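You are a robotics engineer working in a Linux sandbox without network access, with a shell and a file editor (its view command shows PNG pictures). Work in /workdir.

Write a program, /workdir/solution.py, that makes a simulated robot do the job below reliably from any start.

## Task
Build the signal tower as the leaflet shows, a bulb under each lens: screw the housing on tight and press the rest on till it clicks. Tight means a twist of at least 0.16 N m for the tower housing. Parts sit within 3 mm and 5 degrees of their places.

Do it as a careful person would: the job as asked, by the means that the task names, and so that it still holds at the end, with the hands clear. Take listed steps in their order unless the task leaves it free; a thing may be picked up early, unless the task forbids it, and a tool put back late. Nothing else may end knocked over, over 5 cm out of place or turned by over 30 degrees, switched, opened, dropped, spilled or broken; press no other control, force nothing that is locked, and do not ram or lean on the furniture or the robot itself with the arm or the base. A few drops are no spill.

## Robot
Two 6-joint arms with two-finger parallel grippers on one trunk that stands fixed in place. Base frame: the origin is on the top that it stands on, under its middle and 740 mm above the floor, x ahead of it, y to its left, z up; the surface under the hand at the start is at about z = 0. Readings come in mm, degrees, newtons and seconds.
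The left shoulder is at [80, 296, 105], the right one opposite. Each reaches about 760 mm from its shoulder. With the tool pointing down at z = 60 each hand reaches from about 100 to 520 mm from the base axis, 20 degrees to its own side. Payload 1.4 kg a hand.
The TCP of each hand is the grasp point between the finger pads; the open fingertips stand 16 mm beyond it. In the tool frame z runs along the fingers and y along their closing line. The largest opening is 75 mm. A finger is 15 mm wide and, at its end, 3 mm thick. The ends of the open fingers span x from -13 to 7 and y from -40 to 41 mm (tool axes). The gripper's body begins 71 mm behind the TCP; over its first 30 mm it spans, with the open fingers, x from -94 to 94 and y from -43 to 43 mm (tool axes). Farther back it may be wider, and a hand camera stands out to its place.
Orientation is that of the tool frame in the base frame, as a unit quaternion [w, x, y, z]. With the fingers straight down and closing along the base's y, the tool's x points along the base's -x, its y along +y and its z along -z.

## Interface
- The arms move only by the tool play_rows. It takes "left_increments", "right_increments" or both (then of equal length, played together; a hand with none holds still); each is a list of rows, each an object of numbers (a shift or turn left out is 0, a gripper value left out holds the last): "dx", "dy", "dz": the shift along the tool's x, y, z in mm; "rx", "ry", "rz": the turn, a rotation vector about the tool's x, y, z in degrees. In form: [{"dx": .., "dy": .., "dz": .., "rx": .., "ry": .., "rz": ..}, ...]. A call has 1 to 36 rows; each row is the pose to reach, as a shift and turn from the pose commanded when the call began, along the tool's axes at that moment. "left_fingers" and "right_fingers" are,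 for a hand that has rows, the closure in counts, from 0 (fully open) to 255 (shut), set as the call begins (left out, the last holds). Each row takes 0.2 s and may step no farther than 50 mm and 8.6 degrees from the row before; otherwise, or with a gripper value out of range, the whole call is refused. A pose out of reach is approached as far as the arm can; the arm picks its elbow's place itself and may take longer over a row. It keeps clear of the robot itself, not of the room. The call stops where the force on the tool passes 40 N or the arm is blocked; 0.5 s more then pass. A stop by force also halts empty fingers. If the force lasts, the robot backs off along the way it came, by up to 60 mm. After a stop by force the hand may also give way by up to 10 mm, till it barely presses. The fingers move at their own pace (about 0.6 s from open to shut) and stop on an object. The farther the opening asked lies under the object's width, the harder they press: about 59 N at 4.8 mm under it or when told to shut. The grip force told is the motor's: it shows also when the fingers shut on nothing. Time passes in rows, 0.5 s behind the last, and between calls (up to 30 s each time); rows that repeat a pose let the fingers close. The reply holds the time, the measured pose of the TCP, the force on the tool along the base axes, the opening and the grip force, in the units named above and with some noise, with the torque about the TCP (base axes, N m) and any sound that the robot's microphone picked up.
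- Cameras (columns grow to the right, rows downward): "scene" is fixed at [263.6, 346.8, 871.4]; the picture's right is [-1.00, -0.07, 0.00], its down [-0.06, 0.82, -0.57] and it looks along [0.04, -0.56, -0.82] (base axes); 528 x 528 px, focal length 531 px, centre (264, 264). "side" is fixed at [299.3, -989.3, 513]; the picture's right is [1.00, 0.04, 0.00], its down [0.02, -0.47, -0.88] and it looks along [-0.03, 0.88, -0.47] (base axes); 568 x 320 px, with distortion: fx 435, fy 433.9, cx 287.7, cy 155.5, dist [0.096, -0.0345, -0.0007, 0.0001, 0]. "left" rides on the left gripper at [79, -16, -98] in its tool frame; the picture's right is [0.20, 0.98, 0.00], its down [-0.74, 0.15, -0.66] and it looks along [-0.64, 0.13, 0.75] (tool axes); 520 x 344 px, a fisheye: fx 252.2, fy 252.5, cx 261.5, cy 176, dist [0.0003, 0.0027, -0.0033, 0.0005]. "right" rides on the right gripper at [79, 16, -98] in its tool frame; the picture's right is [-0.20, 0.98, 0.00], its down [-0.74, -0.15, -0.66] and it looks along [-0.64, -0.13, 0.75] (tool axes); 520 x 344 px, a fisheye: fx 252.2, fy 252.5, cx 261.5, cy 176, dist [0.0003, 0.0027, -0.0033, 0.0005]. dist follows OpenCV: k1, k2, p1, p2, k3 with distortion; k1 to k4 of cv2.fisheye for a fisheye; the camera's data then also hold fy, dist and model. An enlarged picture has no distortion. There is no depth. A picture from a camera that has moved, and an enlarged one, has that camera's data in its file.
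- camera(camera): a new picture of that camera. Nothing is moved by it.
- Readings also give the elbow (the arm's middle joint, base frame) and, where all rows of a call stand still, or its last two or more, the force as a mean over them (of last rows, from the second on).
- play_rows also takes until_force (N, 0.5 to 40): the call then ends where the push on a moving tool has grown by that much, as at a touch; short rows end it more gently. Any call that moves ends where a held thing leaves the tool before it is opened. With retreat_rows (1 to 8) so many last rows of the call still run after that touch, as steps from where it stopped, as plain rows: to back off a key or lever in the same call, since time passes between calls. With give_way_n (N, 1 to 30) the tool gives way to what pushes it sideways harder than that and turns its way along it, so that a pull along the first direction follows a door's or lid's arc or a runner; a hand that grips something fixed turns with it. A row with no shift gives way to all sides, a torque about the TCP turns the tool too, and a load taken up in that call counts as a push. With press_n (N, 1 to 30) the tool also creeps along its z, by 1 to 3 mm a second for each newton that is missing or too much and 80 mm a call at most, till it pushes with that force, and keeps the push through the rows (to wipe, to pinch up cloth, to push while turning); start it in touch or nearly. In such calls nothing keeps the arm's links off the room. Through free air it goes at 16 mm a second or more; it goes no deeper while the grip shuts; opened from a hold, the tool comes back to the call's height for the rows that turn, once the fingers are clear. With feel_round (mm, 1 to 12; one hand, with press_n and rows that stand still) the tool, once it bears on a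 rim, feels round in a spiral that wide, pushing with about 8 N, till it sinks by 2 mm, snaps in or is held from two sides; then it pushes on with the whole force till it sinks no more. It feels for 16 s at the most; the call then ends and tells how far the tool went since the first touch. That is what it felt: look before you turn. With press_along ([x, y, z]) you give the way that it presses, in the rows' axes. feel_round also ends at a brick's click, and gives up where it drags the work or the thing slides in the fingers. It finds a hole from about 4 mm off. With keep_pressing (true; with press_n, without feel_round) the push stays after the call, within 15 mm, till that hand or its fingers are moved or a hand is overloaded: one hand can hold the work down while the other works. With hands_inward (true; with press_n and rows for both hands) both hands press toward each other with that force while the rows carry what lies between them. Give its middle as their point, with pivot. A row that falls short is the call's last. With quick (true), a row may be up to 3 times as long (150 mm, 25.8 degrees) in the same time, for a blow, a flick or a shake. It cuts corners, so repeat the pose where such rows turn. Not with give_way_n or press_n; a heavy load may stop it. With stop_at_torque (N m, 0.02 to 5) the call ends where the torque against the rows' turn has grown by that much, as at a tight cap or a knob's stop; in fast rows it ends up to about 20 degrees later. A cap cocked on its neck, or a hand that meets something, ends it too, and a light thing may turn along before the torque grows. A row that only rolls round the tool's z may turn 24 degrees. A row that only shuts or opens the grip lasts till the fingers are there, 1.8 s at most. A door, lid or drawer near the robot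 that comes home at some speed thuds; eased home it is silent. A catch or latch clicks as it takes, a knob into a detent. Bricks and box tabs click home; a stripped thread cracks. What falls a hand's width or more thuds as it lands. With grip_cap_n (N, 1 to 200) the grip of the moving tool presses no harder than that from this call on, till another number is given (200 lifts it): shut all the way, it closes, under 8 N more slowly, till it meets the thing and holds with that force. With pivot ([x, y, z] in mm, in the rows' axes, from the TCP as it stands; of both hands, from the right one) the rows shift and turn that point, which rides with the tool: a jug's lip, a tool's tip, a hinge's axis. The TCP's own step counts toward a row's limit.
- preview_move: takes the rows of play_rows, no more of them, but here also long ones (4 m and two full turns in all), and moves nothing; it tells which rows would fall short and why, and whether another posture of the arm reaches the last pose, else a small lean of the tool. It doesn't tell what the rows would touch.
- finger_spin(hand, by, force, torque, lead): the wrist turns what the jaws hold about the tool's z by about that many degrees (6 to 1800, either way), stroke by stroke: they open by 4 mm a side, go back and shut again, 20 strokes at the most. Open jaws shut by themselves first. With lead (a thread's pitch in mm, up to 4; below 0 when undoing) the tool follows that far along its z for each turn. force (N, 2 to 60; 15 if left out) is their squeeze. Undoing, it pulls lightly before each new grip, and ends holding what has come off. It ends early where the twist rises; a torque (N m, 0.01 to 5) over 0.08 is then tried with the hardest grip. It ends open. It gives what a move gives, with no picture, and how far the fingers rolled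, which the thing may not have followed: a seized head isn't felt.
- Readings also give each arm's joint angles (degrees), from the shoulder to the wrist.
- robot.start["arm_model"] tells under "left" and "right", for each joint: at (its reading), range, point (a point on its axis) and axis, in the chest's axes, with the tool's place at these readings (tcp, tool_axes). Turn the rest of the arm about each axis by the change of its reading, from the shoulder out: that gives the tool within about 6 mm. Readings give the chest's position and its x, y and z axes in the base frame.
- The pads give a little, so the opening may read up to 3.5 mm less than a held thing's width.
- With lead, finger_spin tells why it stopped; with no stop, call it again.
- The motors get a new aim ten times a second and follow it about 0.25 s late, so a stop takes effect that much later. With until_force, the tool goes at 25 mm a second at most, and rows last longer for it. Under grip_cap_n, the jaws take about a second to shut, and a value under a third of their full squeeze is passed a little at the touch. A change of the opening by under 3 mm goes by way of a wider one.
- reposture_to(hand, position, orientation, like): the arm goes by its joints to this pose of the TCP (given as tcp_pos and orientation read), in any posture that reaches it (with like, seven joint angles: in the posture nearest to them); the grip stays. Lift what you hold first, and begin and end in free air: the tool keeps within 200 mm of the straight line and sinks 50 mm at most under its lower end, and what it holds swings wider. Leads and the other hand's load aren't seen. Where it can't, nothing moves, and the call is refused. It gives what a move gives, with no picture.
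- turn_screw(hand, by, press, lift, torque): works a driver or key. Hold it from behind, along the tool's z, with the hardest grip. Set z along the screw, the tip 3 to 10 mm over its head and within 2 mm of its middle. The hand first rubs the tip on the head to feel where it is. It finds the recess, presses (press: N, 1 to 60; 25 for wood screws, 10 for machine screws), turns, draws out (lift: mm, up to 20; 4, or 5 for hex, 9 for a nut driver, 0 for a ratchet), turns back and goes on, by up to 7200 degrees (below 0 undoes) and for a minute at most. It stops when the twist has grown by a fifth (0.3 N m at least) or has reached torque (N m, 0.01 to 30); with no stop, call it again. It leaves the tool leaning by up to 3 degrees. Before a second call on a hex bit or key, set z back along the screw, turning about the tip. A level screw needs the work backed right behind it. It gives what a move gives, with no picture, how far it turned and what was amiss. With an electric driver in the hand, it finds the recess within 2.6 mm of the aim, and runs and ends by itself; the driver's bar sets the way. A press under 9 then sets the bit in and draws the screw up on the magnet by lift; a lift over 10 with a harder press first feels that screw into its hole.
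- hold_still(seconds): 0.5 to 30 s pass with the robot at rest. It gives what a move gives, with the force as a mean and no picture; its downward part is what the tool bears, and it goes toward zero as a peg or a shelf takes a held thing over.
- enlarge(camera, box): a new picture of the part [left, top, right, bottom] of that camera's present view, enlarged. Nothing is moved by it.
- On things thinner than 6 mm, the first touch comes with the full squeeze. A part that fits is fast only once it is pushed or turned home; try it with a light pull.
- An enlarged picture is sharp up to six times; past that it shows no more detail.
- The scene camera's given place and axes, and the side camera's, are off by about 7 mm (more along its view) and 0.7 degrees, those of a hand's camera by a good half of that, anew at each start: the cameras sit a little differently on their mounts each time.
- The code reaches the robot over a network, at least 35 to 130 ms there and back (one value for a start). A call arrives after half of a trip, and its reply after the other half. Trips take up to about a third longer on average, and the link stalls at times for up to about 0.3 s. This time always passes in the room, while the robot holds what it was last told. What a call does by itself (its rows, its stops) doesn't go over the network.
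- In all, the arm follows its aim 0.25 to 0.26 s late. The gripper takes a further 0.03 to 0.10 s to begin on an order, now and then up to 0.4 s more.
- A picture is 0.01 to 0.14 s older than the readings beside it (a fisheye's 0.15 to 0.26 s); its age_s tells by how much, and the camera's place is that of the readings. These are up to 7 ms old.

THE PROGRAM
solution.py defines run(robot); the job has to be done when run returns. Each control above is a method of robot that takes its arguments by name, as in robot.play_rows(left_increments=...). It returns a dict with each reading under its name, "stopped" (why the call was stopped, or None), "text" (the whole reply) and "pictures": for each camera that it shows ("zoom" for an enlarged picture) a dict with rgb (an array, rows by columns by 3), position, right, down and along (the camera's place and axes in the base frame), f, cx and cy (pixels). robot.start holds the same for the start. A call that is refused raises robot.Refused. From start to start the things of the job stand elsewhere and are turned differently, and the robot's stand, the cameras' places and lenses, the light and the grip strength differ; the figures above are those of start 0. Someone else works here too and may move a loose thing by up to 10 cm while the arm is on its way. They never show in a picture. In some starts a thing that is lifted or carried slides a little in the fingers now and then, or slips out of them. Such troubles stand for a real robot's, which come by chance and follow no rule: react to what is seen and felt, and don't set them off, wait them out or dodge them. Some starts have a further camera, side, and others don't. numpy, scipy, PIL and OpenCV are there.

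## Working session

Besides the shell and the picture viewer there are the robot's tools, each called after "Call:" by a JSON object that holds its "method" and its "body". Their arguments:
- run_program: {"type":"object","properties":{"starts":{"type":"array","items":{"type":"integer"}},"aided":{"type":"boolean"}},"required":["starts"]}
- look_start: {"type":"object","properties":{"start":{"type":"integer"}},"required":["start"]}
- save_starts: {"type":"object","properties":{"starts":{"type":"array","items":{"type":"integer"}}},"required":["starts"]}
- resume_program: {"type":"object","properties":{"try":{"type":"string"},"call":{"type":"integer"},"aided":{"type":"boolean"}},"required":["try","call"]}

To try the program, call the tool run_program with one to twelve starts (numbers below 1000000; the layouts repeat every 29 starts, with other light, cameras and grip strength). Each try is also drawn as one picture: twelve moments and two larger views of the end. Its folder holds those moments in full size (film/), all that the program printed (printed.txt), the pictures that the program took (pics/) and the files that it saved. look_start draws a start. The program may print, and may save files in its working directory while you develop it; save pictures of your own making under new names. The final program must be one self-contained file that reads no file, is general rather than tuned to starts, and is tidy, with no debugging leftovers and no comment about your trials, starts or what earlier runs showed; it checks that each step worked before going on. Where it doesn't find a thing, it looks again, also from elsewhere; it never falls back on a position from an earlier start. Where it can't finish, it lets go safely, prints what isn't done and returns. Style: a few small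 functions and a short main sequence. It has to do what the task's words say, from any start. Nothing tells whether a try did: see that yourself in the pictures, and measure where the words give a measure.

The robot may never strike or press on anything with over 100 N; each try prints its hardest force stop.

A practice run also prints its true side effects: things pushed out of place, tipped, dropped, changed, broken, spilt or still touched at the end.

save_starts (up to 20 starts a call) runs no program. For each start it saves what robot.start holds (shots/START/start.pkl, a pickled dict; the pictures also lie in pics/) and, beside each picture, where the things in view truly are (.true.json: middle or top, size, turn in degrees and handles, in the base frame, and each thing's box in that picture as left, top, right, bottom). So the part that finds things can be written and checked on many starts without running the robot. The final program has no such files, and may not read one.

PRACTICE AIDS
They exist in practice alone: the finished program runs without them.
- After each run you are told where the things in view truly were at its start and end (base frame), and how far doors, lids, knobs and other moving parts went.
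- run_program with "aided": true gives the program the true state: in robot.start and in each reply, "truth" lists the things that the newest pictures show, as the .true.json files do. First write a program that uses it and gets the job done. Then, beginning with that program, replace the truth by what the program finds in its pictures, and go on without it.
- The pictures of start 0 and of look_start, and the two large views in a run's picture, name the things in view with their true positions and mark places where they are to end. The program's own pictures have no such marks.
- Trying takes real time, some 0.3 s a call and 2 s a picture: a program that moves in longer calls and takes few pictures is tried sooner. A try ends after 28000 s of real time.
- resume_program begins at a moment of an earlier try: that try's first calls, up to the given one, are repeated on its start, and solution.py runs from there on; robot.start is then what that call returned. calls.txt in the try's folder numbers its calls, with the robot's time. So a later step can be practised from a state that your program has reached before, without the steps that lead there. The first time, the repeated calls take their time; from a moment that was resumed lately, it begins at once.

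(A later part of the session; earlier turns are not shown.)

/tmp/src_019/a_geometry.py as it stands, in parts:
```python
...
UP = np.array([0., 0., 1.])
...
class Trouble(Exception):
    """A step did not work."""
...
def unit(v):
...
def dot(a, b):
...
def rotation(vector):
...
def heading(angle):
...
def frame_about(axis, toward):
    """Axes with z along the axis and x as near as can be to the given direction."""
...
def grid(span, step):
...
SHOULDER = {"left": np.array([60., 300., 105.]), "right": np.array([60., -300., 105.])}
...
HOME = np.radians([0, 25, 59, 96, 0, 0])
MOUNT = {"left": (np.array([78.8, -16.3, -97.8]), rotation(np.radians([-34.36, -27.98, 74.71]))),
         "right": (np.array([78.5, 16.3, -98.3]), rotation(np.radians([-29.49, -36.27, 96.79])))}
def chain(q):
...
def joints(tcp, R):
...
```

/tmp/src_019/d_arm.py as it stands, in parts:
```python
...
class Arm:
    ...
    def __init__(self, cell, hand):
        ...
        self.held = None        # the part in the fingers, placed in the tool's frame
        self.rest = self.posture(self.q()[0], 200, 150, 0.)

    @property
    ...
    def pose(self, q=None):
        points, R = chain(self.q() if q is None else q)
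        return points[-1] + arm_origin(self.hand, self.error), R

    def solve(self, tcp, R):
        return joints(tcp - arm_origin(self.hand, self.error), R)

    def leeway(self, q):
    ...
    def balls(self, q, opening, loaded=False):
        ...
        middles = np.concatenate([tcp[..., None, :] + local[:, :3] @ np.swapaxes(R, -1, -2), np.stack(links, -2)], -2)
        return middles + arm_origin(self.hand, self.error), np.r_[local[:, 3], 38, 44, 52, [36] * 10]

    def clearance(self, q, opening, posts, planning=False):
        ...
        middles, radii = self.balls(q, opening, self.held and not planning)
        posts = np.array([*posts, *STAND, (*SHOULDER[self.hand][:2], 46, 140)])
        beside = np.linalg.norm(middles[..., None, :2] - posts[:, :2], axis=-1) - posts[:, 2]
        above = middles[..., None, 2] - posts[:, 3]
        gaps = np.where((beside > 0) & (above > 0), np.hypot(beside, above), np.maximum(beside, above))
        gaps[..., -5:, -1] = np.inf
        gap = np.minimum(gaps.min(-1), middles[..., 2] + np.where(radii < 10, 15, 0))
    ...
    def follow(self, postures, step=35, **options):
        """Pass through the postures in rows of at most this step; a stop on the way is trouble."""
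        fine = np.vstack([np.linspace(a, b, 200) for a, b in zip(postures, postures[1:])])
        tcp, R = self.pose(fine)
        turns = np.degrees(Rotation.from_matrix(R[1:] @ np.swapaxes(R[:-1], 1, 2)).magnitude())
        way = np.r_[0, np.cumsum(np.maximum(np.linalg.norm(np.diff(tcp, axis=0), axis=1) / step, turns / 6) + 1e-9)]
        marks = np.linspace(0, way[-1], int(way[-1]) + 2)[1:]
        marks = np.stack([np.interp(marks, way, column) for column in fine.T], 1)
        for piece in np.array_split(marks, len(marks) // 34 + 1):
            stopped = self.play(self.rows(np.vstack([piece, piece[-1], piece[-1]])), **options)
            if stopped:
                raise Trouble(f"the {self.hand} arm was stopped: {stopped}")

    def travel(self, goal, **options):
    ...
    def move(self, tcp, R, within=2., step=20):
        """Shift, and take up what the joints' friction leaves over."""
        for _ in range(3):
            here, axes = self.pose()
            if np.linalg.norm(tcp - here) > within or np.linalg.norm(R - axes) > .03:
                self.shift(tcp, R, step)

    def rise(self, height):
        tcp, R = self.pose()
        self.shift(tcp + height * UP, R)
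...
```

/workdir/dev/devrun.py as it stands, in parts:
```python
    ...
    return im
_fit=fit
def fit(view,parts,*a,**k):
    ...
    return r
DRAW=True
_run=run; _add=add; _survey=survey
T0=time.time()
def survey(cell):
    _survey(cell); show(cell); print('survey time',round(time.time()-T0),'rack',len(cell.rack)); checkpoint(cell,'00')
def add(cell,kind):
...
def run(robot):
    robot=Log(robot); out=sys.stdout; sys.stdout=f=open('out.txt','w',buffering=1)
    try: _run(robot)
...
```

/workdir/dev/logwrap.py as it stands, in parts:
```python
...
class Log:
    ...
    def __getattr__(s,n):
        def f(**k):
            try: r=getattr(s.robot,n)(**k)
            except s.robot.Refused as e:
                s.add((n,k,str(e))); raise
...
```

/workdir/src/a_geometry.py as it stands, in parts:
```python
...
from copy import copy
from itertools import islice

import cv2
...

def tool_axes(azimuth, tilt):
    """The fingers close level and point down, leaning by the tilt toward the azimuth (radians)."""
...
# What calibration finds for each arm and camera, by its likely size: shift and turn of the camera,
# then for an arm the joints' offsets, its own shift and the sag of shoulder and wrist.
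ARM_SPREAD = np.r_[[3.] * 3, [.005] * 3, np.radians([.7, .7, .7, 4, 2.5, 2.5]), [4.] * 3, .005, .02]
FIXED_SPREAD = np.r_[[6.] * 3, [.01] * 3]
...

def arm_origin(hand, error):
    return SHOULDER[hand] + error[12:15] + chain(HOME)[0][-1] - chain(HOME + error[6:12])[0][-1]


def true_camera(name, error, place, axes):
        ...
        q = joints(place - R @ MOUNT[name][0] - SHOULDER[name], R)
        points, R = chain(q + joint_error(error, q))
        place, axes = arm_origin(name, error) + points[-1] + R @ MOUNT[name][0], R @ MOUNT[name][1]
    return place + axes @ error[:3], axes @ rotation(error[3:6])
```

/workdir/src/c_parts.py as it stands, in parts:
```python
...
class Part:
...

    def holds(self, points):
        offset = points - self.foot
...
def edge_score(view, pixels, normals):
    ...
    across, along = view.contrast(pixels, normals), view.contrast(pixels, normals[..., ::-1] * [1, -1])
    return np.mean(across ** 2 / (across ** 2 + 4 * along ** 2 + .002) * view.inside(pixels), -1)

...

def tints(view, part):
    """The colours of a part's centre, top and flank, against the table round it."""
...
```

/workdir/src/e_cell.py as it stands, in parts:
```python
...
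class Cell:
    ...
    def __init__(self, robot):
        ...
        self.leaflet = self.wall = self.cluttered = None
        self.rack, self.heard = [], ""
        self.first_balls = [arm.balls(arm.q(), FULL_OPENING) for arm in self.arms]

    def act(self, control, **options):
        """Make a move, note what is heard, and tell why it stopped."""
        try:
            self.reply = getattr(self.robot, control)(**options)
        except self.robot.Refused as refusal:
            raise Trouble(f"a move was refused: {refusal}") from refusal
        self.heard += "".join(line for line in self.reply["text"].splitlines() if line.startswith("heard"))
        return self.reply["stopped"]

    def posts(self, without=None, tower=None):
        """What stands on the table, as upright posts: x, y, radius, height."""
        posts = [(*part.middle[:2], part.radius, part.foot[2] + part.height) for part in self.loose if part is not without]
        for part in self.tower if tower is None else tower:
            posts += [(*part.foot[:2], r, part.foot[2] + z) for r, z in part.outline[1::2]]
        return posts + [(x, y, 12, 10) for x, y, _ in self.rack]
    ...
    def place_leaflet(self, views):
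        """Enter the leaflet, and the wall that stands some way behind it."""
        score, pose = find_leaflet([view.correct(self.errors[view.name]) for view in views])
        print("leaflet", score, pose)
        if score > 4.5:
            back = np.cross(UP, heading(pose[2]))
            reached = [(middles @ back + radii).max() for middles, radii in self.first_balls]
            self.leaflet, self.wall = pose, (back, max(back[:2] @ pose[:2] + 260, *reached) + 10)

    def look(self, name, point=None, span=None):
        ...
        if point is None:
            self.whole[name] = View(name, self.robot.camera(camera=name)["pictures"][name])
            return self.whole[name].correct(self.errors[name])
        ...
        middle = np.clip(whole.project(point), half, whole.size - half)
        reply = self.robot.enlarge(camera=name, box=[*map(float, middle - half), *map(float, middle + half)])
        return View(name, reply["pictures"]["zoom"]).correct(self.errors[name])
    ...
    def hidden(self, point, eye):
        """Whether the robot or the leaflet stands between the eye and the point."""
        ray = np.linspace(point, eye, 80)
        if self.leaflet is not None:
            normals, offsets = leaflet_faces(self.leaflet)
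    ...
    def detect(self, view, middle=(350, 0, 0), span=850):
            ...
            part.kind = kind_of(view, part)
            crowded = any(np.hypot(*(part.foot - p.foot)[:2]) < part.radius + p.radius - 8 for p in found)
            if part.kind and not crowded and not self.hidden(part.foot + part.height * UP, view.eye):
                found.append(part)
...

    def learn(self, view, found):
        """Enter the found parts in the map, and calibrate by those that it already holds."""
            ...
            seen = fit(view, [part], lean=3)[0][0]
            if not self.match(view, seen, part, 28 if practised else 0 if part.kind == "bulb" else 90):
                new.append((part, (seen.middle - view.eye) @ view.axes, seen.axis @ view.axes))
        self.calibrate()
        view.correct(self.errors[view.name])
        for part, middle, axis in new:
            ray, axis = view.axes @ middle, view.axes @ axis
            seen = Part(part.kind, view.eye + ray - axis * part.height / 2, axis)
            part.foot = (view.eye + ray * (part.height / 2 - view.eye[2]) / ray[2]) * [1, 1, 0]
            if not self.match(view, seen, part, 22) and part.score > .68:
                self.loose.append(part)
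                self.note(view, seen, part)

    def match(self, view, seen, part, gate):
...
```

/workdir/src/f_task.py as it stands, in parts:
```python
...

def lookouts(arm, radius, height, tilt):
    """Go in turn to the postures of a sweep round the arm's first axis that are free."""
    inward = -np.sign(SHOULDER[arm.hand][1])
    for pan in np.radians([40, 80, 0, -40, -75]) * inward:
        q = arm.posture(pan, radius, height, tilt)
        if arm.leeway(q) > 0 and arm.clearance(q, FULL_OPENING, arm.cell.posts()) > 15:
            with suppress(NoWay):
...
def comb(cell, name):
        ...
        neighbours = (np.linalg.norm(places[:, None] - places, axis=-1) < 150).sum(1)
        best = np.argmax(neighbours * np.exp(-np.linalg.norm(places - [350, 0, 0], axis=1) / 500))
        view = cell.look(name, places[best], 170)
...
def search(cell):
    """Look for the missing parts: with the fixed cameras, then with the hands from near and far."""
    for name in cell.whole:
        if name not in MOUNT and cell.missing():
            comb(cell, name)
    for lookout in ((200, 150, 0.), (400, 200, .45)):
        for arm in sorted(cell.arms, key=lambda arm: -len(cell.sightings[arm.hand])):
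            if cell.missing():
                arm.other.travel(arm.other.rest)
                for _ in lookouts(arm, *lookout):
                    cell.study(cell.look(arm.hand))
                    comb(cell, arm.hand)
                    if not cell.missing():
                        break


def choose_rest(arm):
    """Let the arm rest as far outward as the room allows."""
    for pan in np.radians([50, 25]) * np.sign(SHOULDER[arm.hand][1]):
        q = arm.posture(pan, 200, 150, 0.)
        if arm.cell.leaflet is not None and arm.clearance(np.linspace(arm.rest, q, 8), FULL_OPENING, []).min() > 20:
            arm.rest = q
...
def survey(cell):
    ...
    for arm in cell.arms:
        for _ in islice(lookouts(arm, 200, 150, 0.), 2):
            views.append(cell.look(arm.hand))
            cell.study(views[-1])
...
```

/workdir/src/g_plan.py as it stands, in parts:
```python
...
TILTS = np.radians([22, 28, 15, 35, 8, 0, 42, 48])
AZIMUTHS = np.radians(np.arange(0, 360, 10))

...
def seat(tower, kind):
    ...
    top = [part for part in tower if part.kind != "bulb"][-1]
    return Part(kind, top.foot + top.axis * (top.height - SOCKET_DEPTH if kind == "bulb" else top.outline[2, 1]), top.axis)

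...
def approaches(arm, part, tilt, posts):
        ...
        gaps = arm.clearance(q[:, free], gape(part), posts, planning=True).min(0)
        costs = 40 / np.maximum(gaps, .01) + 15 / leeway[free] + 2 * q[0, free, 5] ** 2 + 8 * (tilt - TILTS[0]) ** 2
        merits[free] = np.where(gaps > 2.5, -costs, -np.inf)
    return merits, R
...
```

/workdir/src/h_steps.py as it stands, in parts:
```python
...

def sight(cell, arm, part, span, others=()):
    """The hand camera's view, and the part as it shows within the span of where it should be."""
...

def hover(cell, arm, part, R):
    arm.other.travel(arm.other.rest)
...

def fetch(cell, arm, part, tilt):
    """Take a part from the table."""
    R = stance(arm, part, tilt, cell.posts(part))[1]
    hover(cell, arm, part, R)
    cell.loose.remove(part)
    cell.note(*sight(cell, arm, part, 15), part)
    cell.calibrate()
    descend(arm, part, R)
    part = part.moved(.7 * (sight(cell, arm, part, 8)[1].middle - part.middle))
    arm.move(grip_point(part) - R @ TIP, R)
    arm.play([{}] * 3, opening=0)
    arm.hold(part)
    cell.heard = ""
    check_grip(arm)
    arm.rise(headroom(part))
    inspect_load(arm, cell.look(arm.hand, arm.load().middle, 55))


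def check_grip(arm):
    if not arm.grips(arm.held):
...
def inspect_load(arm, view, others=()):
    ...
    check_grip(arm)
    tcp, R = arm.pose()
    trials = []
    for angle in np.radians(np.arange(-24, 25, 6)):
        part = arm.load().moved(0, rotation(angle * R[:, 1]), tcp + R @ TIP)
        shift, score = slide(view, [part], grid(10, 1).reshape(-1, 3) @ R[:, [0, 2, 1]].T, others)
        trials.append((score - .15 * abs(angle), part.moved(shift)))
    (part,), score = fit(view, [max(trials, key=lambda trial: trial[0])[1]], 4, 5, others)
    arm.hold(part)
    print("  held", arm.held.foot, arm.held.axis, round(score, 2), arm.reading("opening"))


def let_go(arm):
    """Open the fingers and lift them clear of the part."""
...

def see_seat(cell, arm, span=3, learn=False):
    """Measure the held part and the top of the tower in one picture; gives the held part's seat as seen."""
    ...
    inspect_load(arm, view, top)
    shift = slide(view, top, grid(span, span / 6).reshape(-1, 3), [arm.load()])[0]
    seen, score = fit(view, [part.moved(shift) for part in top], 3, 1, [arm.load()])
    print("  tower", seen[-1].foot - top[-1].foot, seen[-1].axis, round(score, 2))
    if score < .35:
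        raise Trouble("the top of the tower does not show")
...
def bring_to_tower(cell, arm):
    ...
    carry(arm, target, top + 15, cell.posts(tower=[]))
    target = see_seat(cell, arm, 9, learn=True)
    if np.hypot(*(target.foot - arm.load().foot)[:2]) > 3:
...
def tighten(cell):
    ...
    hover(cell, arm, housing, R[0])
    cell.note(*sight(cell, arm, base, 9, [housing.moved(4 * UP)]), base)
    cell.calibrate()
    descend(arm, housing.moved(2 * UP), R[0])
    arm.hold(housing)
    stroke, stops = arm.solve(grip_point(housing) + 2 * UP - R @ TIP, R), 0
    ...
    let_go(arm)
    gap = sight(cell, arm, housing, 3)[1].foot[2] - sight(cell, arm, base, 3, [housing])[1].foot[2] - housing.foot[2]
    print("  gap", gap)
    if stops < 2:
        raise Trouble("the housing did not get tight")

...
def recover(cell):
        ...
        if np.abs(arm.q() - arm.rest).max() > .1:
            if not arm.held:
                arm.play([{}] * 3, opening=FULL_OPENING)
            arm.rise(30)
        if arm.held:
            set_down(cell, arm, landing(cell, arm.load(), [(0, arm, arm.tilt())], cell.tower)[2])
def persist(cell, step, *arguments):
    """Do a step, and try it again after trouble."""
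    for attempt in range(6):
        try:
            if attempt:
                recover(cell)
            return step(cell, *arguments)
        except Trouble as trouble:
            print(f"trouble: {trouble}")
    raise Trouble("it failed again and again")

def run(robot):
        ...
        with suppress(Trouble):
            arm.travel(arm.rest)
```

```bash
cd /workdir; cp -r src /tmp/src_pre020; python3 - <<'E'
def edit(path, *pairs):
    s=open(path).read()
    for a,b in pairs:
        assert s.count(a)==1,(path,a,s.count(a))
        s=s.replace(a,b)
    open(path,'w').write(s)

edit('src/a_geometry.py',
("""# then for an arm the joints' offsets, its own shift and the sag of shoulder and wrist.
ARM_SPREAD = np.r_[[3.] * 3, [.005] * 3, np.radians([.7, .7, .7, 4, 2.5, 2.5]), [4.] * 3, .005, .02]""",
"""# then for an arm the joints' offsets, its own shift, the sag of shoulder and wrist, and its mount's lean.
ARM_SPREAD = np.r_[[3.] * 3, [.005] * 3, np.radians([.7, .7, .7, 4, 2.5, 2.5]), [4.] * 3, .005, .02, .012, .012]"""),
("""def arm_origin(hand, error):
    return SHOULDER[hand] + error[12:15] + chain(HOME)[0][-1] - chain(HOME + error[6:12])[0][-1]
""",
'''def arm_frame(hand, error):
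    """Where an arm's first axis truly stands, and its mount's axes."""
    axes = rotation([*error[17:], 0])
    return SHOULDER[hand] + error[12:15] + chain(HOME)[0][-1] - axes @ chain(HOME + error[6:12])[0][-1], axes


def true_pose(hand, error, q):
    (origin, axes), (points, R) = arm_frame(hand, error), chain(q)
    return origin + points[-1] @ axes.T, axes @ R
'''),
("""        points, R = chain(q + joint_error(error, q))
        place, axes = arm_origin(name, error) + points[-1] + R @ MOUNT[name][0], R @ MOUNT[name][1]
""","""        tcp, R = true_pose(name, error, q + joint_error(error, q))
        place, axes = tcp + R @ MOUNT[name][0], R @ MOUNT[name][1]
"""),
('''def tool_axes(azimuth, tilt):''','''def gaps_to(posts, points):
    """The distances from points to upright posts (x, y, radius, height); below 0 inside."""
    posts = np.reshape(posts, (-1, 4))
    beside = np.linalg.norm(points[..., None, :2] - posts[:, :2], axis=-1) - posts[:, 2]
    above = points[..., None, 2] - posts[:, 3]
    return np.where((beside > 0) & (above > 0), np.hypot(beside, above), np.maximum(beside, above))


def tool_axes(azimuth, tilt):'''))

s=open('src/b_vision.py').read()
s+='''

def find_wall(views, leaflet):
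    """The green wall just beyond the table's edge behind the leaflet: its normal and offset."""
    places = (grid(750, 15) + [380, 0, 0]).reshape(-1, 3)
    green = False
    for view in views:
        pixels = view.project(places)
        r, g, b = view.colours(pixels).T
        near = np.linalg.norm(places - view.eye, axis=1) < 5 * view.eye[2]
        green = green | view.inside(pixels) & near & (g > np.maximum(r, b) + .15)
    rear = leaflet * [1, 1, 0] + LEAFLET_DEPTH * np.cross(UP, heading(leaflet[2]))
    normals, offsets = np.cross(UP, heading(leaflet[2] + np.radians(np.arange(-30, 31, 2)))), np.arange(-30, 180, 10)
    beyond = ((places[green] - rear) @ normals.T)[..., None] - offsets
    votes = np.sum(np.sign(beyond) * (np.abs(beyond) < 60), 0)
    i, j = np.unravel_index(votes.argmax(), votes.shape)
    return normals[i], normals[i] @ rear + offsets[j] + 30
'''
open('src/b_vision.py','w').write(s)

edit('src/c_parts.py',
("""    return np.mean(across ** 2 / (across ** 2 + 4 * along ** 2 + .002) * view.inside(pixels), -1)""",
"""    return np.sum(across ** 2 / (across ** 2 + 4 * along ** 2 + .002) * view.inside(pixels), -1) / max(len(normals), 25)"""),
('''def tints(view, part):''','''def locate(view, parts, span, lean, others=()):
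    """The parts as they show within the span of where they should be, and how well they fit there."""
    axes = frame_about(unit(parts[-1].middle - view.eye), UP)
    fits = []
    for depth in np.linspace(-.8, .8, 5) * span:
        shift = slide(view, parts, (grid(span, 1).reshape(-1, 3) + depth * UP) @ axes.T, others)[0]
        fits.append(fit(view, [part.moved(shift) for part in parts], 10, lean, others))
    return max(fits, key=lambda found: found[1] - .003 * np.linalg.norm(found[0][-1].middle - parts[-1].middle))


def tints(view, part):'''),
('''    def holds(self, points):''','''    def upright(self):
        return Part(self.kind, self.middle - UP * self.height / 2, UP, self.score)

    def overlaps(self, other):
        return np.hypot(*(self.middle - other.middle)[:2]) < self.radius + other.radius - 8

    def holds(self, points):'''))

edit('src/d_arm.py',
("""        self.rest = self.posture(self.q()[0], 200, 150, 0.)
""","""        self.shunned = []       # postures in which it met with trouble
        self.rest = self.posture(self.q()[0], 200, 150, 0.)
"""),
("""        points, R = chain(self.q() if q is None else q)
        return points[-1] + arm_origin(self.hand, self.error), R
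""","""        return true_pose(self.hand, self.error, self.q() if q is None else q)
"""),
("""        return joints(tcp - arm_origin(self.hand, self.error), R)
""","""        origin, axes = arm_frame(self.hand, self.error)
        return joints((tcp - origin) @ axes, axes.T @ R)
"""),
("""        return middles + arm_origin(self.hand, self.error), np.r_""","""        origin, axes = arm_frame(self.hand, self.error)
        return origin + middles @ axes.T, np.r_"""),
("""        posts = np.array([*posts, *STAND, (*SHOULDER[self.hand][:2], 46, 140)])
        beside = np.linalg.norm(middles[..., None, :2] - posts[:, :2], axis=-1) - posts[:, 2]
        above = middles[..., None, 2] - posts[:, 3]
        gaps = np.where((beside > 0) & (above > 0), np.hypot(beside, above), np.maximum(beside, above))
""","""        gaps = gaps_to([*posts, *STAND, (*SHOULDER[self.hand][:2], 46, 140)], middles)
"""),
('''        """Pass through the postures in rows of at most this step; a stop on the way is trouble."""''',
'''        """Pass through the postures in rows of at most this step, easing in and out; a stop is trouble."""'''),
("""        turns = np.degrees(Rotation.from_matrix(R[1:] @ np.swapaxes(R[:-1], 1, 2)).magnitude())
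        way = np.r_[0, np.cumsum(np.maximum(np.linalg.norm(np.diff(tcp, axis=0), axis=1) / step, turns / 6) + 1e-9)]
        marks = np.linspace(0, way[-1], int(way[-1]) + 2)[1:]
        marks = np.stack([np.interp(marks, way, column) for column in fine.T], 1)
        for piece in np.array_split(marks, len(marks) // 34 + 1):
            stopped = self.play(self.rows(np.vstack([piece, piece[-1], piece[-1]])), **options)
            if stopped:
                raise Trouble(f"the {self.hand} arm was stopped: {stopped}")
""","""        turns = Rotation.from_matrix(R[1:] @ np.swapaxes(R[:-1], 1, 2)).magnitude()
        turns = np.degrees(np.maximum(turns, np.abs(np.diff(fine, axis=0)).max(1)))
        way = np.r_[0, np.cumsum(np.maximum(np.linalg.norm(np.diff(tcp, axis=0), axis=1) / step, turns / 6.5) + 1e-9)]
        marks = np.cumsum(np.convolve(np.ones(int(way[-1]) + 1), np.ones(1 if way[-1] < .5 else 3)))
        marks = np.stack([np.interp(marks / marks[-1] * way[-1], way, column) for column in fine.T], 1)
        settling = 8 if fine[-1, 2] < np.radians(40) else 2     # a stretched arm swings on
        for piece in np.array_split(marks, len(marks) // (36 - settling) + 1):
            stopped = self.play(self.rows(np.vstack([piece, *[piece[-1]] * settling])), **options)
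            if stopped:
                raise Trouble(f"the {self.hand} arm was stopped: {stopped}")
        if np.linalg.norm(self.pose()[0] - tcp[-1]) > 18:
            raise Trouble(f"the {self.hand} arm fell short")
"""),
("""                self.shift(tcp, R, step)
""","""                self.shift(tcp, R, step)
        if np.linalg.norm(tcp - self.pose()[0]) > within + 5:
            raise Trouble(f"the {self.hand} hand does not get to its place")
"""))

edit('src/e_cell.py',
("""        self.rack, self.heard = [], ""
        self.first_balls = [arm.balls(arm.q(), FULL_OPENING) for arm in self.arms]

    def act(self, control, **options):
        \"\"\"Make a move, note what is heard, and tell why it stopped.\"\"\"
        try:
            self.reply = getattr(self.robot, control)(**options)
        except self.robot.Refused as refusal:
            raise Trouble(f"a move was refused: {refusal}") from refusal
        self.heard += "".join(line for line in self.reply["text"].splitlines() if line.startswith("heard"))
        return self.reply["stopped"]
""","""        self.rack, self.heard = [], ""
        self.focus = np.array([350., 0, 0])     # where a search begins

    def call(self, control, **options):
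        \"\"\"Use a control, and note what is heard.\"\"\"
        try:
            reply = getattr(self.robot, control)(**options)
        except self.robot.Refused as refusal:
            raise Trouble(f"{control} was refused: {refusal}") from refusal
        self.heard += "".join(line for line in reply["text"].splitlines() if line.startswith("heard"))
        return reply

    def act(self, control, **options):
        \"\"\"Make a move, and tell why it stopped.\"\"\"
        self.reply = self.call(control, **options)
        return self.reply["stopped"]
"""),
("""        \"\"\"Enter the leaflet, and the wall that stands some way behind it.\"\"\"
""",""),
("""            back = np.cross(UP, heading(pose[2]))
            reached = [(middles @ back + radii).max() for middles, radii in self.first_balls]
            self.leaflet, self.wall = pose, (back, max(back[:2] @ pose[:2] + 260, *reached) + 10)
""","""            self.leaflet, self.wall = pose, find_wall(views, pose)
            print("wall", self.wall)
"""),
("""View(name, self.robot.camera(camera=name)["pictures"][name])""","""View(name, self.call("camera", camera=name)["pictures"][name])"""),
("""self.robot.enlarge(camera=name, box=""","""self.call("enlarge", camera=name, box="""),
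('''"""Whether the robot or the leaflet stands between the eye and the point."""
        ray = np.linspace(point, eye, 80)
''','''"""Whether the robot, the leaflet or the tower stands between the eye and the point."""
        ray = np.linspace(point, eye, 80)
        if any(part.holds(ray).any() for part in self.tower[1:]):
            return True
'''),
("""            crowded = any(np.hypot(*(part.foot - p.foot)[:2]) < part.radius + p.radius - 8 for p in found)
            if part.kind and not crowded and""","""            if part.kind and not any(map(part.overlaps, found)) and"""),
("""            if not self.match(view, seen, part, 28 if practised else 0 if part.kind == "bulb" else 90):
                new.append((part, (seen.middle - view.eye) @ view.axes, seen.axis @ view.axes))
        self.calibrate()
        view.correct(self.errors[view.name])
        for part, middle, axis in new:
            ray, axis = view.axes @ middle, view.axes @ axis
            seen = Part(part.kind, view.eye + ray - axis * part.height / 2, axis)
            part.foot = (view.eye + ray * (part.height / 2 - view.eye[2]) / ray[2]) * [1, 1, 0]
            if not self.match(view, seen, part, 22) and part.score > .68:
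                self.loose.append(part)
                self.note(view, seen, part)
""","""            if not self.match(view, seen, part, 28 if practised else 0 if part.kind == "bulb" else 90):
                new.append(seen)
        for seen in self.revise(view, new):
            ray = seen.middle - view.eye
            part = Part(seen.kind, (view.eye + ray * (seen.height / 2 - view.eye[2]) / ray[2]) * [1, 1, 0], UP, seen.score)
            if not self.match(view, seen, part, 22) and part.score > .68 and not any(map(part.overlaps, self.tower)):
                if all(p.score < part.score for p in self.loose if p.overlaps(part)):
                    self.loose = [p for p in self.loose if not p.overlaps(part)] + [part]
                    self.note(view, seen, part)
"""),
('''    def learn(self, view, found):''','''    def revise(self, view, seen):
        """Calibrate, and give the parts seen in the view their places by the new calibration."""
        eye, axes = view.eye, view.axes
        self.calibrate()
        view.correct(self.errors[view.name])
        return [part.moved(view.eye - eye, view.axes @ axes.T, eye) for part in seen]

    def learn(self, view, found):'''))

edit('src/f_task.py',
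('''def lookouts(arm, radius, height, tilt):
    """Go in turn to the postures of a sweep round the arm's first axis that are free."""
    inward = -np.sign(SHOULDER[arm.hand][1])
    for pan in np.radians([40, 80, 0, -40, -75]) * inward:
        q = arm.posture(pan, radius, height, tilt)
''','''def lookouts(arm, pans, radius=200, height=150, tilt=0.):
    """Go in turn to those postures of a sweep round the arm's first axis that are free."""
    for pan in pans:
        q = arm.posture(pan, radius, height, tilt)
'''),
("np.linalg.norm(places - [350, 0, 0], axis=1) / 500","np.linalg.norm(places - cell.focus, axis=1) / 200"),
('''    """Look for the missing parts: with the fixed cameras, then with the hands from near and far."""
    for name in cell.whole:
        if name not in MOUNT and cell.missing():
            comb(cell, name)
    for lookout in ((200, 150, 0.), (400, 200, .45)):
        for arm in sorted(cell.arms, key=lambda arm: -len(cell.sightings[arm.hand])):
            if cell.missing():
                arm.other.travel(arm.other.rest)
                for _ in lookouts(arm, *lookout):
                    cell.study(cell.look(arm.hand))
                    comb(cell, arm.hand)
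                    if not cell.missing():
                        break
''','''    """Look for the missing parts from near and far, with each hand and with the fixed cameras."""
    arms = sorted(cell.arms, key=lambda arm: np.linalg.norm(SHOULDER[arm.hand] - cell.focus))
    for closely, lookout in ((False, ()), (True, ()), (True, (400, 200, .45))):
        for arm in arms:
            x, y, _ = cell.focus - SHOULDER[arm.hand]
            pans = np.arctan2(y, x) + np.radians([0, 40, -40, 80, -80][:5 if closely else 3 if arm is arms[0] else 0])
            arm.other.travel(arm.other.rest)
            for _ in lookouts(arm, pans[np.abs(pans) < 1.9], *lookout):
                cell.study(cell.look(arm.hand))
                if closely:
                    comb(cell, arm.hand)
                if not cell.missing():
                    return
        for name in [name for name in cell.whole if name not in MOUNT and not closely]:
            comb(cell, name)
        if not cell.missing():
            return
'''),
("""        for _ in islice(lookouts(arm, 200, 150, 0.), 2):
""","""        for _ in lookouts(arm, np.radians([-40, -80]) * np.sign(SHOULDER[arm.hand][1])):
"""),
("""        choose_rest(arm)
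        arm.travel(arm.rest)
    cell.place_leaflet(views + [firsts[hand] for hand in MOUNT])
    search(cell)
""","""        arm.travel(arm.rest)
    cell.place_leaflet(views + [firsts[hand] for hand in MOUNT])
    for arm in cell.arms:
        choose_rest(arm)
    if cell.missing():
        cell.focus = np.mean([cell.focus, *(part.foot for part in cell.loose)], 0)
        search(cell)
"""))
edit('src/a_geometry.py',("from itertools import islice\n",""))

edit('src/g_plan.py',
("top.outline[2, 1]), top.axis)","top.outline[2, 1] + .2), top.axis)"),
("""        costs = 40 / np.maximum(gaps, .01) + 15 / leeway[free] + 2 * q[0, free, 5] ** 2 + 8 * (tilt - TILTS[0]) ** 2
""","""        sight_lines = np.linspace(grip_point(part) + R[free] @ (MOUNT[arm.hand][0] - TIP) + 15 * UP, part.middle, 10)
        costs = 40 / np.maximum(gaps, .01) + 15 / leeway[free] + 2 * q[0, free, 5] ** 2 + 8 * (tilt - TILTS[0]) ** 2
        costs += 6 * np.any(gaps_to(posts, sight_lines) < 4, (0, 2)) + 10 * (q[0, free, 2] > FOLDED)
        costs += sum(20 * np.exp(-10 * dot(q[1, free] - bad, q[1, free] - bad)) for bad in arm.shunned)
"""),
("AZIMUTHS = ","FOLDED = np.radians(129)            # bent farther, the arm mostly will not come so near to its own foot\nAZIMUTHS = "))

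s=open('src/h_steps.py').read()
a=s.index('def sight('); b=s.index('def hover(')
s=s[:a]+'''def sight(cell, arm, part, span):
    """The hand camera's view, and the part as it shows within the span of where it should be, or None."""
    others = [p for p in cell.loose + cell.tower if p is not part and np.hypot(*(p.foot - part.foot)[:2]) < 170]
    for _ in range(2):
        view = cell.look(arm.hand, part.middle, 60)
        (seen,), score = locate(view, [part], span, 3, others)
        print("  sight", part.kind, seen.foot - part.foot, round(score, 2), kind_of(view, seen))
        if score > (.44 if part.kind == "bulb" else .52):
            return view, seen
        cell.act("hold_still", seconds=1)
    return view, None


def approach(cell, arm, part, R):
    """Bring the open fingers over a part on the table; gives the part as it shows from there."""
    hover(cell, arm, part, R)
    view, seen = sight(cell, arm, part, 15)
    if not seen:
        raise Trouble(f"the {part.kind} is not where it was")
    cell.note(view, seen, part)
    return cell.revise(view, [seen])[0].upright()


'''+s[b:]
a=s.index('def fetch('); b=s.index('def check_grip(')
s=s[:a]+'''def fetch(cell, arm, part, tilt):
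    """Take a part from the table."""
    R = stance(arm, part, tilt, cell.posts(part))[1]
    hover(cell, arm, part, R)
    cell.loose.remove(part)
    cell.focus = part.foot
    part = measure(cell, arm, part)
    descend(arm, part, R)
    part = (sight(cell, arm, part, 7)[1] or part).upright()
    arm.move(grip_point(part) - R @ TIP, R)
    arm.play([{}] * 3, opening=0)
    arm.hold(part)
    cell.heard = ""
    check_grip(arm)
    arm.rise(headroom(part))
    inspect_load(arm, cell.look(arm.hand, arm.load().middle, 55))


'''+s[b:]
a=s.index('def approach('); b=s.index('def hover(')
s=s[:a]+'''def measure(cell, arm, part):
    """Calibrate by a close look at a part that stands on the table; gives the part as it shows."""
    view, seen = sight(cell, arm, part, 15)
    if not seen:
        raise Trouble(f"the {part.kind} is not where it was")
    cell.note(view, seen, part)
    return cell.revise(view, [seen])[0].upright()


'''+s[b:]
a=s.index('    tcp, R = arm.pose()\n    trials = []'); b=s.index('def let_go(')
s=s[:a]+'''    tcp, R = arm.pose()
    (part,), score = locate(view, [arm.load()], 8, 2, others)
    for angle in np.radians([-10, 10, -20, 20]) if score < fair_score(part) + .04 else []:
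        (trial,), merit = locate(view, [arm.load().moved(0, rotation(angle * R[:, 1]), tcp + R @ TIP)], 8, 4, others)
        if merit - .06 > score:
            part, score = trial, merit - .06
    if score > fair_score(part) - .06:
        arm.hold(part)
    print("  held", arm.held.foot, arm.held.axis, round(score, 2), arm.reading("opening"))


'''+s[b:]
s=s.replace('''        if score > (.44 if part.kind == "bulb" else .52):''','''        if score > fair_score(part):''')
s=s.replace('''def sight(cell''','''def fair_score(part):
    return .45 if part.kind == "bulb" else .54


def sight(cell''',1)
open('src/h_steps.py','w').write(s)
edit('src/h_steps.py',
("def see_seat(cell, arm, span=3, learn=False):","def see_seat(cell, arm, span=5, learn=False):"),
("""    shift = slide(view, top, grid(span, span / 6).reshape(-1, 3), [arm.load()])[0]
    seen, score = fit(view, [part.moved(shift) for part in top], 3, 1, [arm.load()])
""","""    seen, score = locate(view, top, span, 1, [arm.load()])
"""),
("    if score < .35:","    if score < .4:"),
("see_seat(cell, arm, 9, learn=True)","see_seat(cell, arm, 11, learn=True)"),
("""    for _ in range(3):
        bring_to_tower""","""    for _ in range(2):
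        bring_to_tower"""),
("""    cell.note(*sight(cell, arm, base, 9, [housing.moved(4 * UP)]), base)
    cell.calibrate()
    descend(arm, housing.moved(2 * UP), R[0])
""","""    housing = seat([measure(cell, arm, base)], "housing")
    descend(arm, housing.moved(2 * UP), R[0])
"""),
("""    gap = sight(cell, arm, housing, 3)[1].foot[2] - sight(cell, arm, base, 3, [housing])[1].foot[2] - housing.foot[2]
    print("  gap", gap)
    if stops < 2:
""","""    view = cell.look(arm.hand, housing.middle, 65)
    scores = [locate(view, [base, cell.tower[1].moved(gap * UP)], 5, 1)[1] for gap in (0, 3)]
    print("  gap", scores)
    if stops < 2 or scores[0] < scores[1]:
"""),
("""            if not arm.held:
                arm.play([{}] * 3, opening=FULL_OPENING)
            arm.rise(30)
""","""            arm.shunned.append(arm.q())
            if not arm.held and arm.reading("gripper_force") > 5:
                arm.play([{}] * 3, opening=min(arm.reading("opening") + 22, FULL_OPENING))
            if arm.pose()[0][2] < 65 or arm.clearance(arm.q(), arm.reading("opening"), cell.posts()) < 5:
                with suppress(Trouble):
                    arm.rise(45)
"""),
("""    for attempt in range(6):
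        try:
            if attempt:
                recover(cell)
            return step(cell, *arguments)
        except Trouble as trouble:
            print(f"trouble: {trouble}")
""","""    failures = 0
    while failures < 8:
        try:
            if failures:
                recover(cell)
            return step(cell, *arguments)
        except Trouble as trouble:
            print(f"trouble: {trouble}")
            failures += 4 if isinstance(trouble, NoWay) else 1
"""),
("        survey(cell)\n","        persist(cell, survey)\n"))
edit('dev/logwrap.py',("        def f(**k):\n","        def f(**k):\n            if len(s.log)>650: raise SystemError('call limit')\n"))
s=open('dev/devrun.py').read()
a=s.index('_fit=fit'); b=s.index('DRAW=True')
s=s[:a]+'''_locate=locate; ROBOT=[None]
def locate(view,parts,span,lean,others=()):
    r=_locate(view,parts,span,lean,others)
    if DRAW:
        _n[0]+=1; overlay(view,r[0],others,f'fit_{len(ROBOT[0].log)-1 if ROBOT[0] else 0:03}_{_n[0]:03}.jpg')
    return r
'''+s[b:]
s=s.replace("robot=Log(robot); out","robot=ROBOT[0]=Log(robot); out")
open('dev/devrun.py','w').write(s)
E
printf "import sys; sys.path.insert(0,'/workdir/dev')\nfrom devrun import *\n" > solution.py; python3 -c "
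import sys; sys.path.insert(0,'dev')
from lib import *
for s in (0,1,2,4,5,9,20):
    st=start(s); print(s,find_wall([View(n,p) for n,p in st['pictures'].items()],true_leaflet(s)))
"; python3 -m pyflakes --version 2>/dev/null
```

```text
0 (array([ 0.71,  0.71, -0.  ]), np.float64(569.4163011897934))
1 (array([ 0.71, -0.71,  0.  ]), np.float64(572.0223676014964))
2 (array([ 1.,  0., -0.]), np.float64(744.264930850073))
4 (array([ 0.62,  0.79, -0.  ]), np.float64(540.1717856904363))
5 (array([0., 1., 0.]), np.float64(408.97136290303837))
9 (array([-0.03, -1.  ,  0.  ]), np.float64(405.10193261581816))
20 (array([ 0.99,  0.14, -0.  ]), np.float64(756.5778638759589))
```

```bash
cd /workdir; wc -l src/*.py dev/devrun.py dev/logwrap.py; cat solution.py; cat dev/devrun.py; cat dev/logwrap.py
```

```text
  156 src/a_geometry.py
  129 src/b_vision.py
  211 src/c_parts.py
  186 src/d_arm.py
  201 src/e_cell.py
   85 src/f_task.py
  117 src/g_plan.py
  299 src/h_steps.py
   53 dev/devrun.py
   20 dev/logwrap.py
 1457 total
import sys; sys.path.insert(0,'/workdir/dev')
from devrun import *
import sys,glob,os,pickle,time,traceback,copyreg
os.environ['OMP_NUM_THREADS']='1'
sys.path.insert(0,'/workdir/dev')
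for f in sorted(glob.glob('/workdir/src/*.py')): exec(compile(open(f).read(),f,'exec'))
np.set_printoptions(precision=2,suppress=True,linewidth=170)
cv2.setNumThreads(1)
from logwrap import Log
SKIP=('left_','right_','chest','t:','left joints allow','right joints allow')
def extra(r): return [l for l in r['text'].split('\n') if l.strip() and not l.startswith(SKIP)]
def checkpoint(cell,label,base=0):
    r=cell.robot; cell.robot=None
    for v in cell.whole.values(): v.blurred={}
    pickle.dump(cell,open(f'cell_{label}.pkl','wb')); cell.robot=r
    print('checkpoint',label,'call',base+len(r.log)-1)
def restore(robot,path):
    cell=pickle.load(open('/workdir/runs/'+path,'rb')); cell.robot=robot
    if 'left_tcp_pos' in robot.start: cell.reply=robot.start
    for p in cell.loose+cell.tower+[a.held for a in cell.arms if a.held]: p.__init__(p.kind,p.foot,p.axis,p.score)
    return cell
def show(cell,name='map'):
    print(name,' '.join(f"{p.kind[:4]}({p.foot[0]:.0f},{p.foot[1]:.0f}|{p.score:.2f})" for p in cell.tower+cell.loose))
_n=[0]
def overlay(view,parts,others=(),name=None,sc=1):
    im=cv2.resize(view.rgb[...,::-1],None,fx=sc,fy=sc,interpolation=cv2.INTER_CUBIC)
    _,uv,_=visible_edges(view,parts,others)
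    for u in (uv+.5)*sc-.5:
        if np.abs(u).max()<5e3: cv2.circle(im,(int(u[0]*16),int(u[1]*16)),16,(255,0,255),-1,cv2.LINE_AA,4)
    if name: cv2.imwrite(name,im)
    return im
_locate=locate; ROBOT=[None]
def locate(view,parts,span,lean,others=()):
    r=_locate(view,parts,span,lean,others)
    if DRAW:
        _n[0]+=1; overlay(view,r[0],others,f'fit_{len(ROBOT[0].log)-1 if ROBOT[0] else 0:03}_{_n[0]:03}.jpg')
    return r
DRAW=True
_run=run; _add=add; _survey=survey
T0=time.time()
def survey(cell):
    _survey(cell); show(cell); print('survey time',round(time.time()-T0),'rack',len(cell.rack)); checkpoint(cell,'00')
def add(cell,kind):
    print('==',kind,'t',round(time.time()-T0),'call',len(cell.robot.log)-1)
    _add(cell,kind); checkpoint(cell,f'{len(cell.tower)-1:02}')
_tighten=tighten
def tighten(cell):
    _tighten(cell); checkpoint(cell,'01t')
def run(robot):
    robot=ROBOT[0]=Log(robot); out=sys.stdout; sys.stdout=f=open('out.txt','w',buffering=1)
    try: _run(robot)
    finally:
        sys.stdout=out; f.close(); robot.save()
        L=open('out.txt').read().splitlines()
        print('\n'.join([l for l in L if l.startswith(('trouble','Not done','The tower'))][-6:]),f'[{time.time()-T0:.0f}s cpu {time.process_time():.0f}]')
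import pickle
class Log:
    def __init__(s,robot):
        s.robot=robot; s.start=robot.start; s.Refused=robot.Refused; s.log=[]; s.f=open('log.pks','wb'); s.add(('start',{},robot.start))
    def add(s,x): s.log.append(None); pickle.dump(x,s.f); s.f.flush()
    def __getattr__(s,n):
        def f(**k):
            if len(s.log)>650: raise SystemError('call limit')
            try: r=getattr(s.robot,n)(**k)
            except s.robot.Refused as e:
                s.add((n,k,str(e))); raise
            s.add((n,k,r)); return r
        return f
    def save(s): s.f.close()
def load(path):
    L=[]
    with open(path,'rb') as f:
        try:
            while True: L.append(pickle.load(f))
        except EOFError: return L
```

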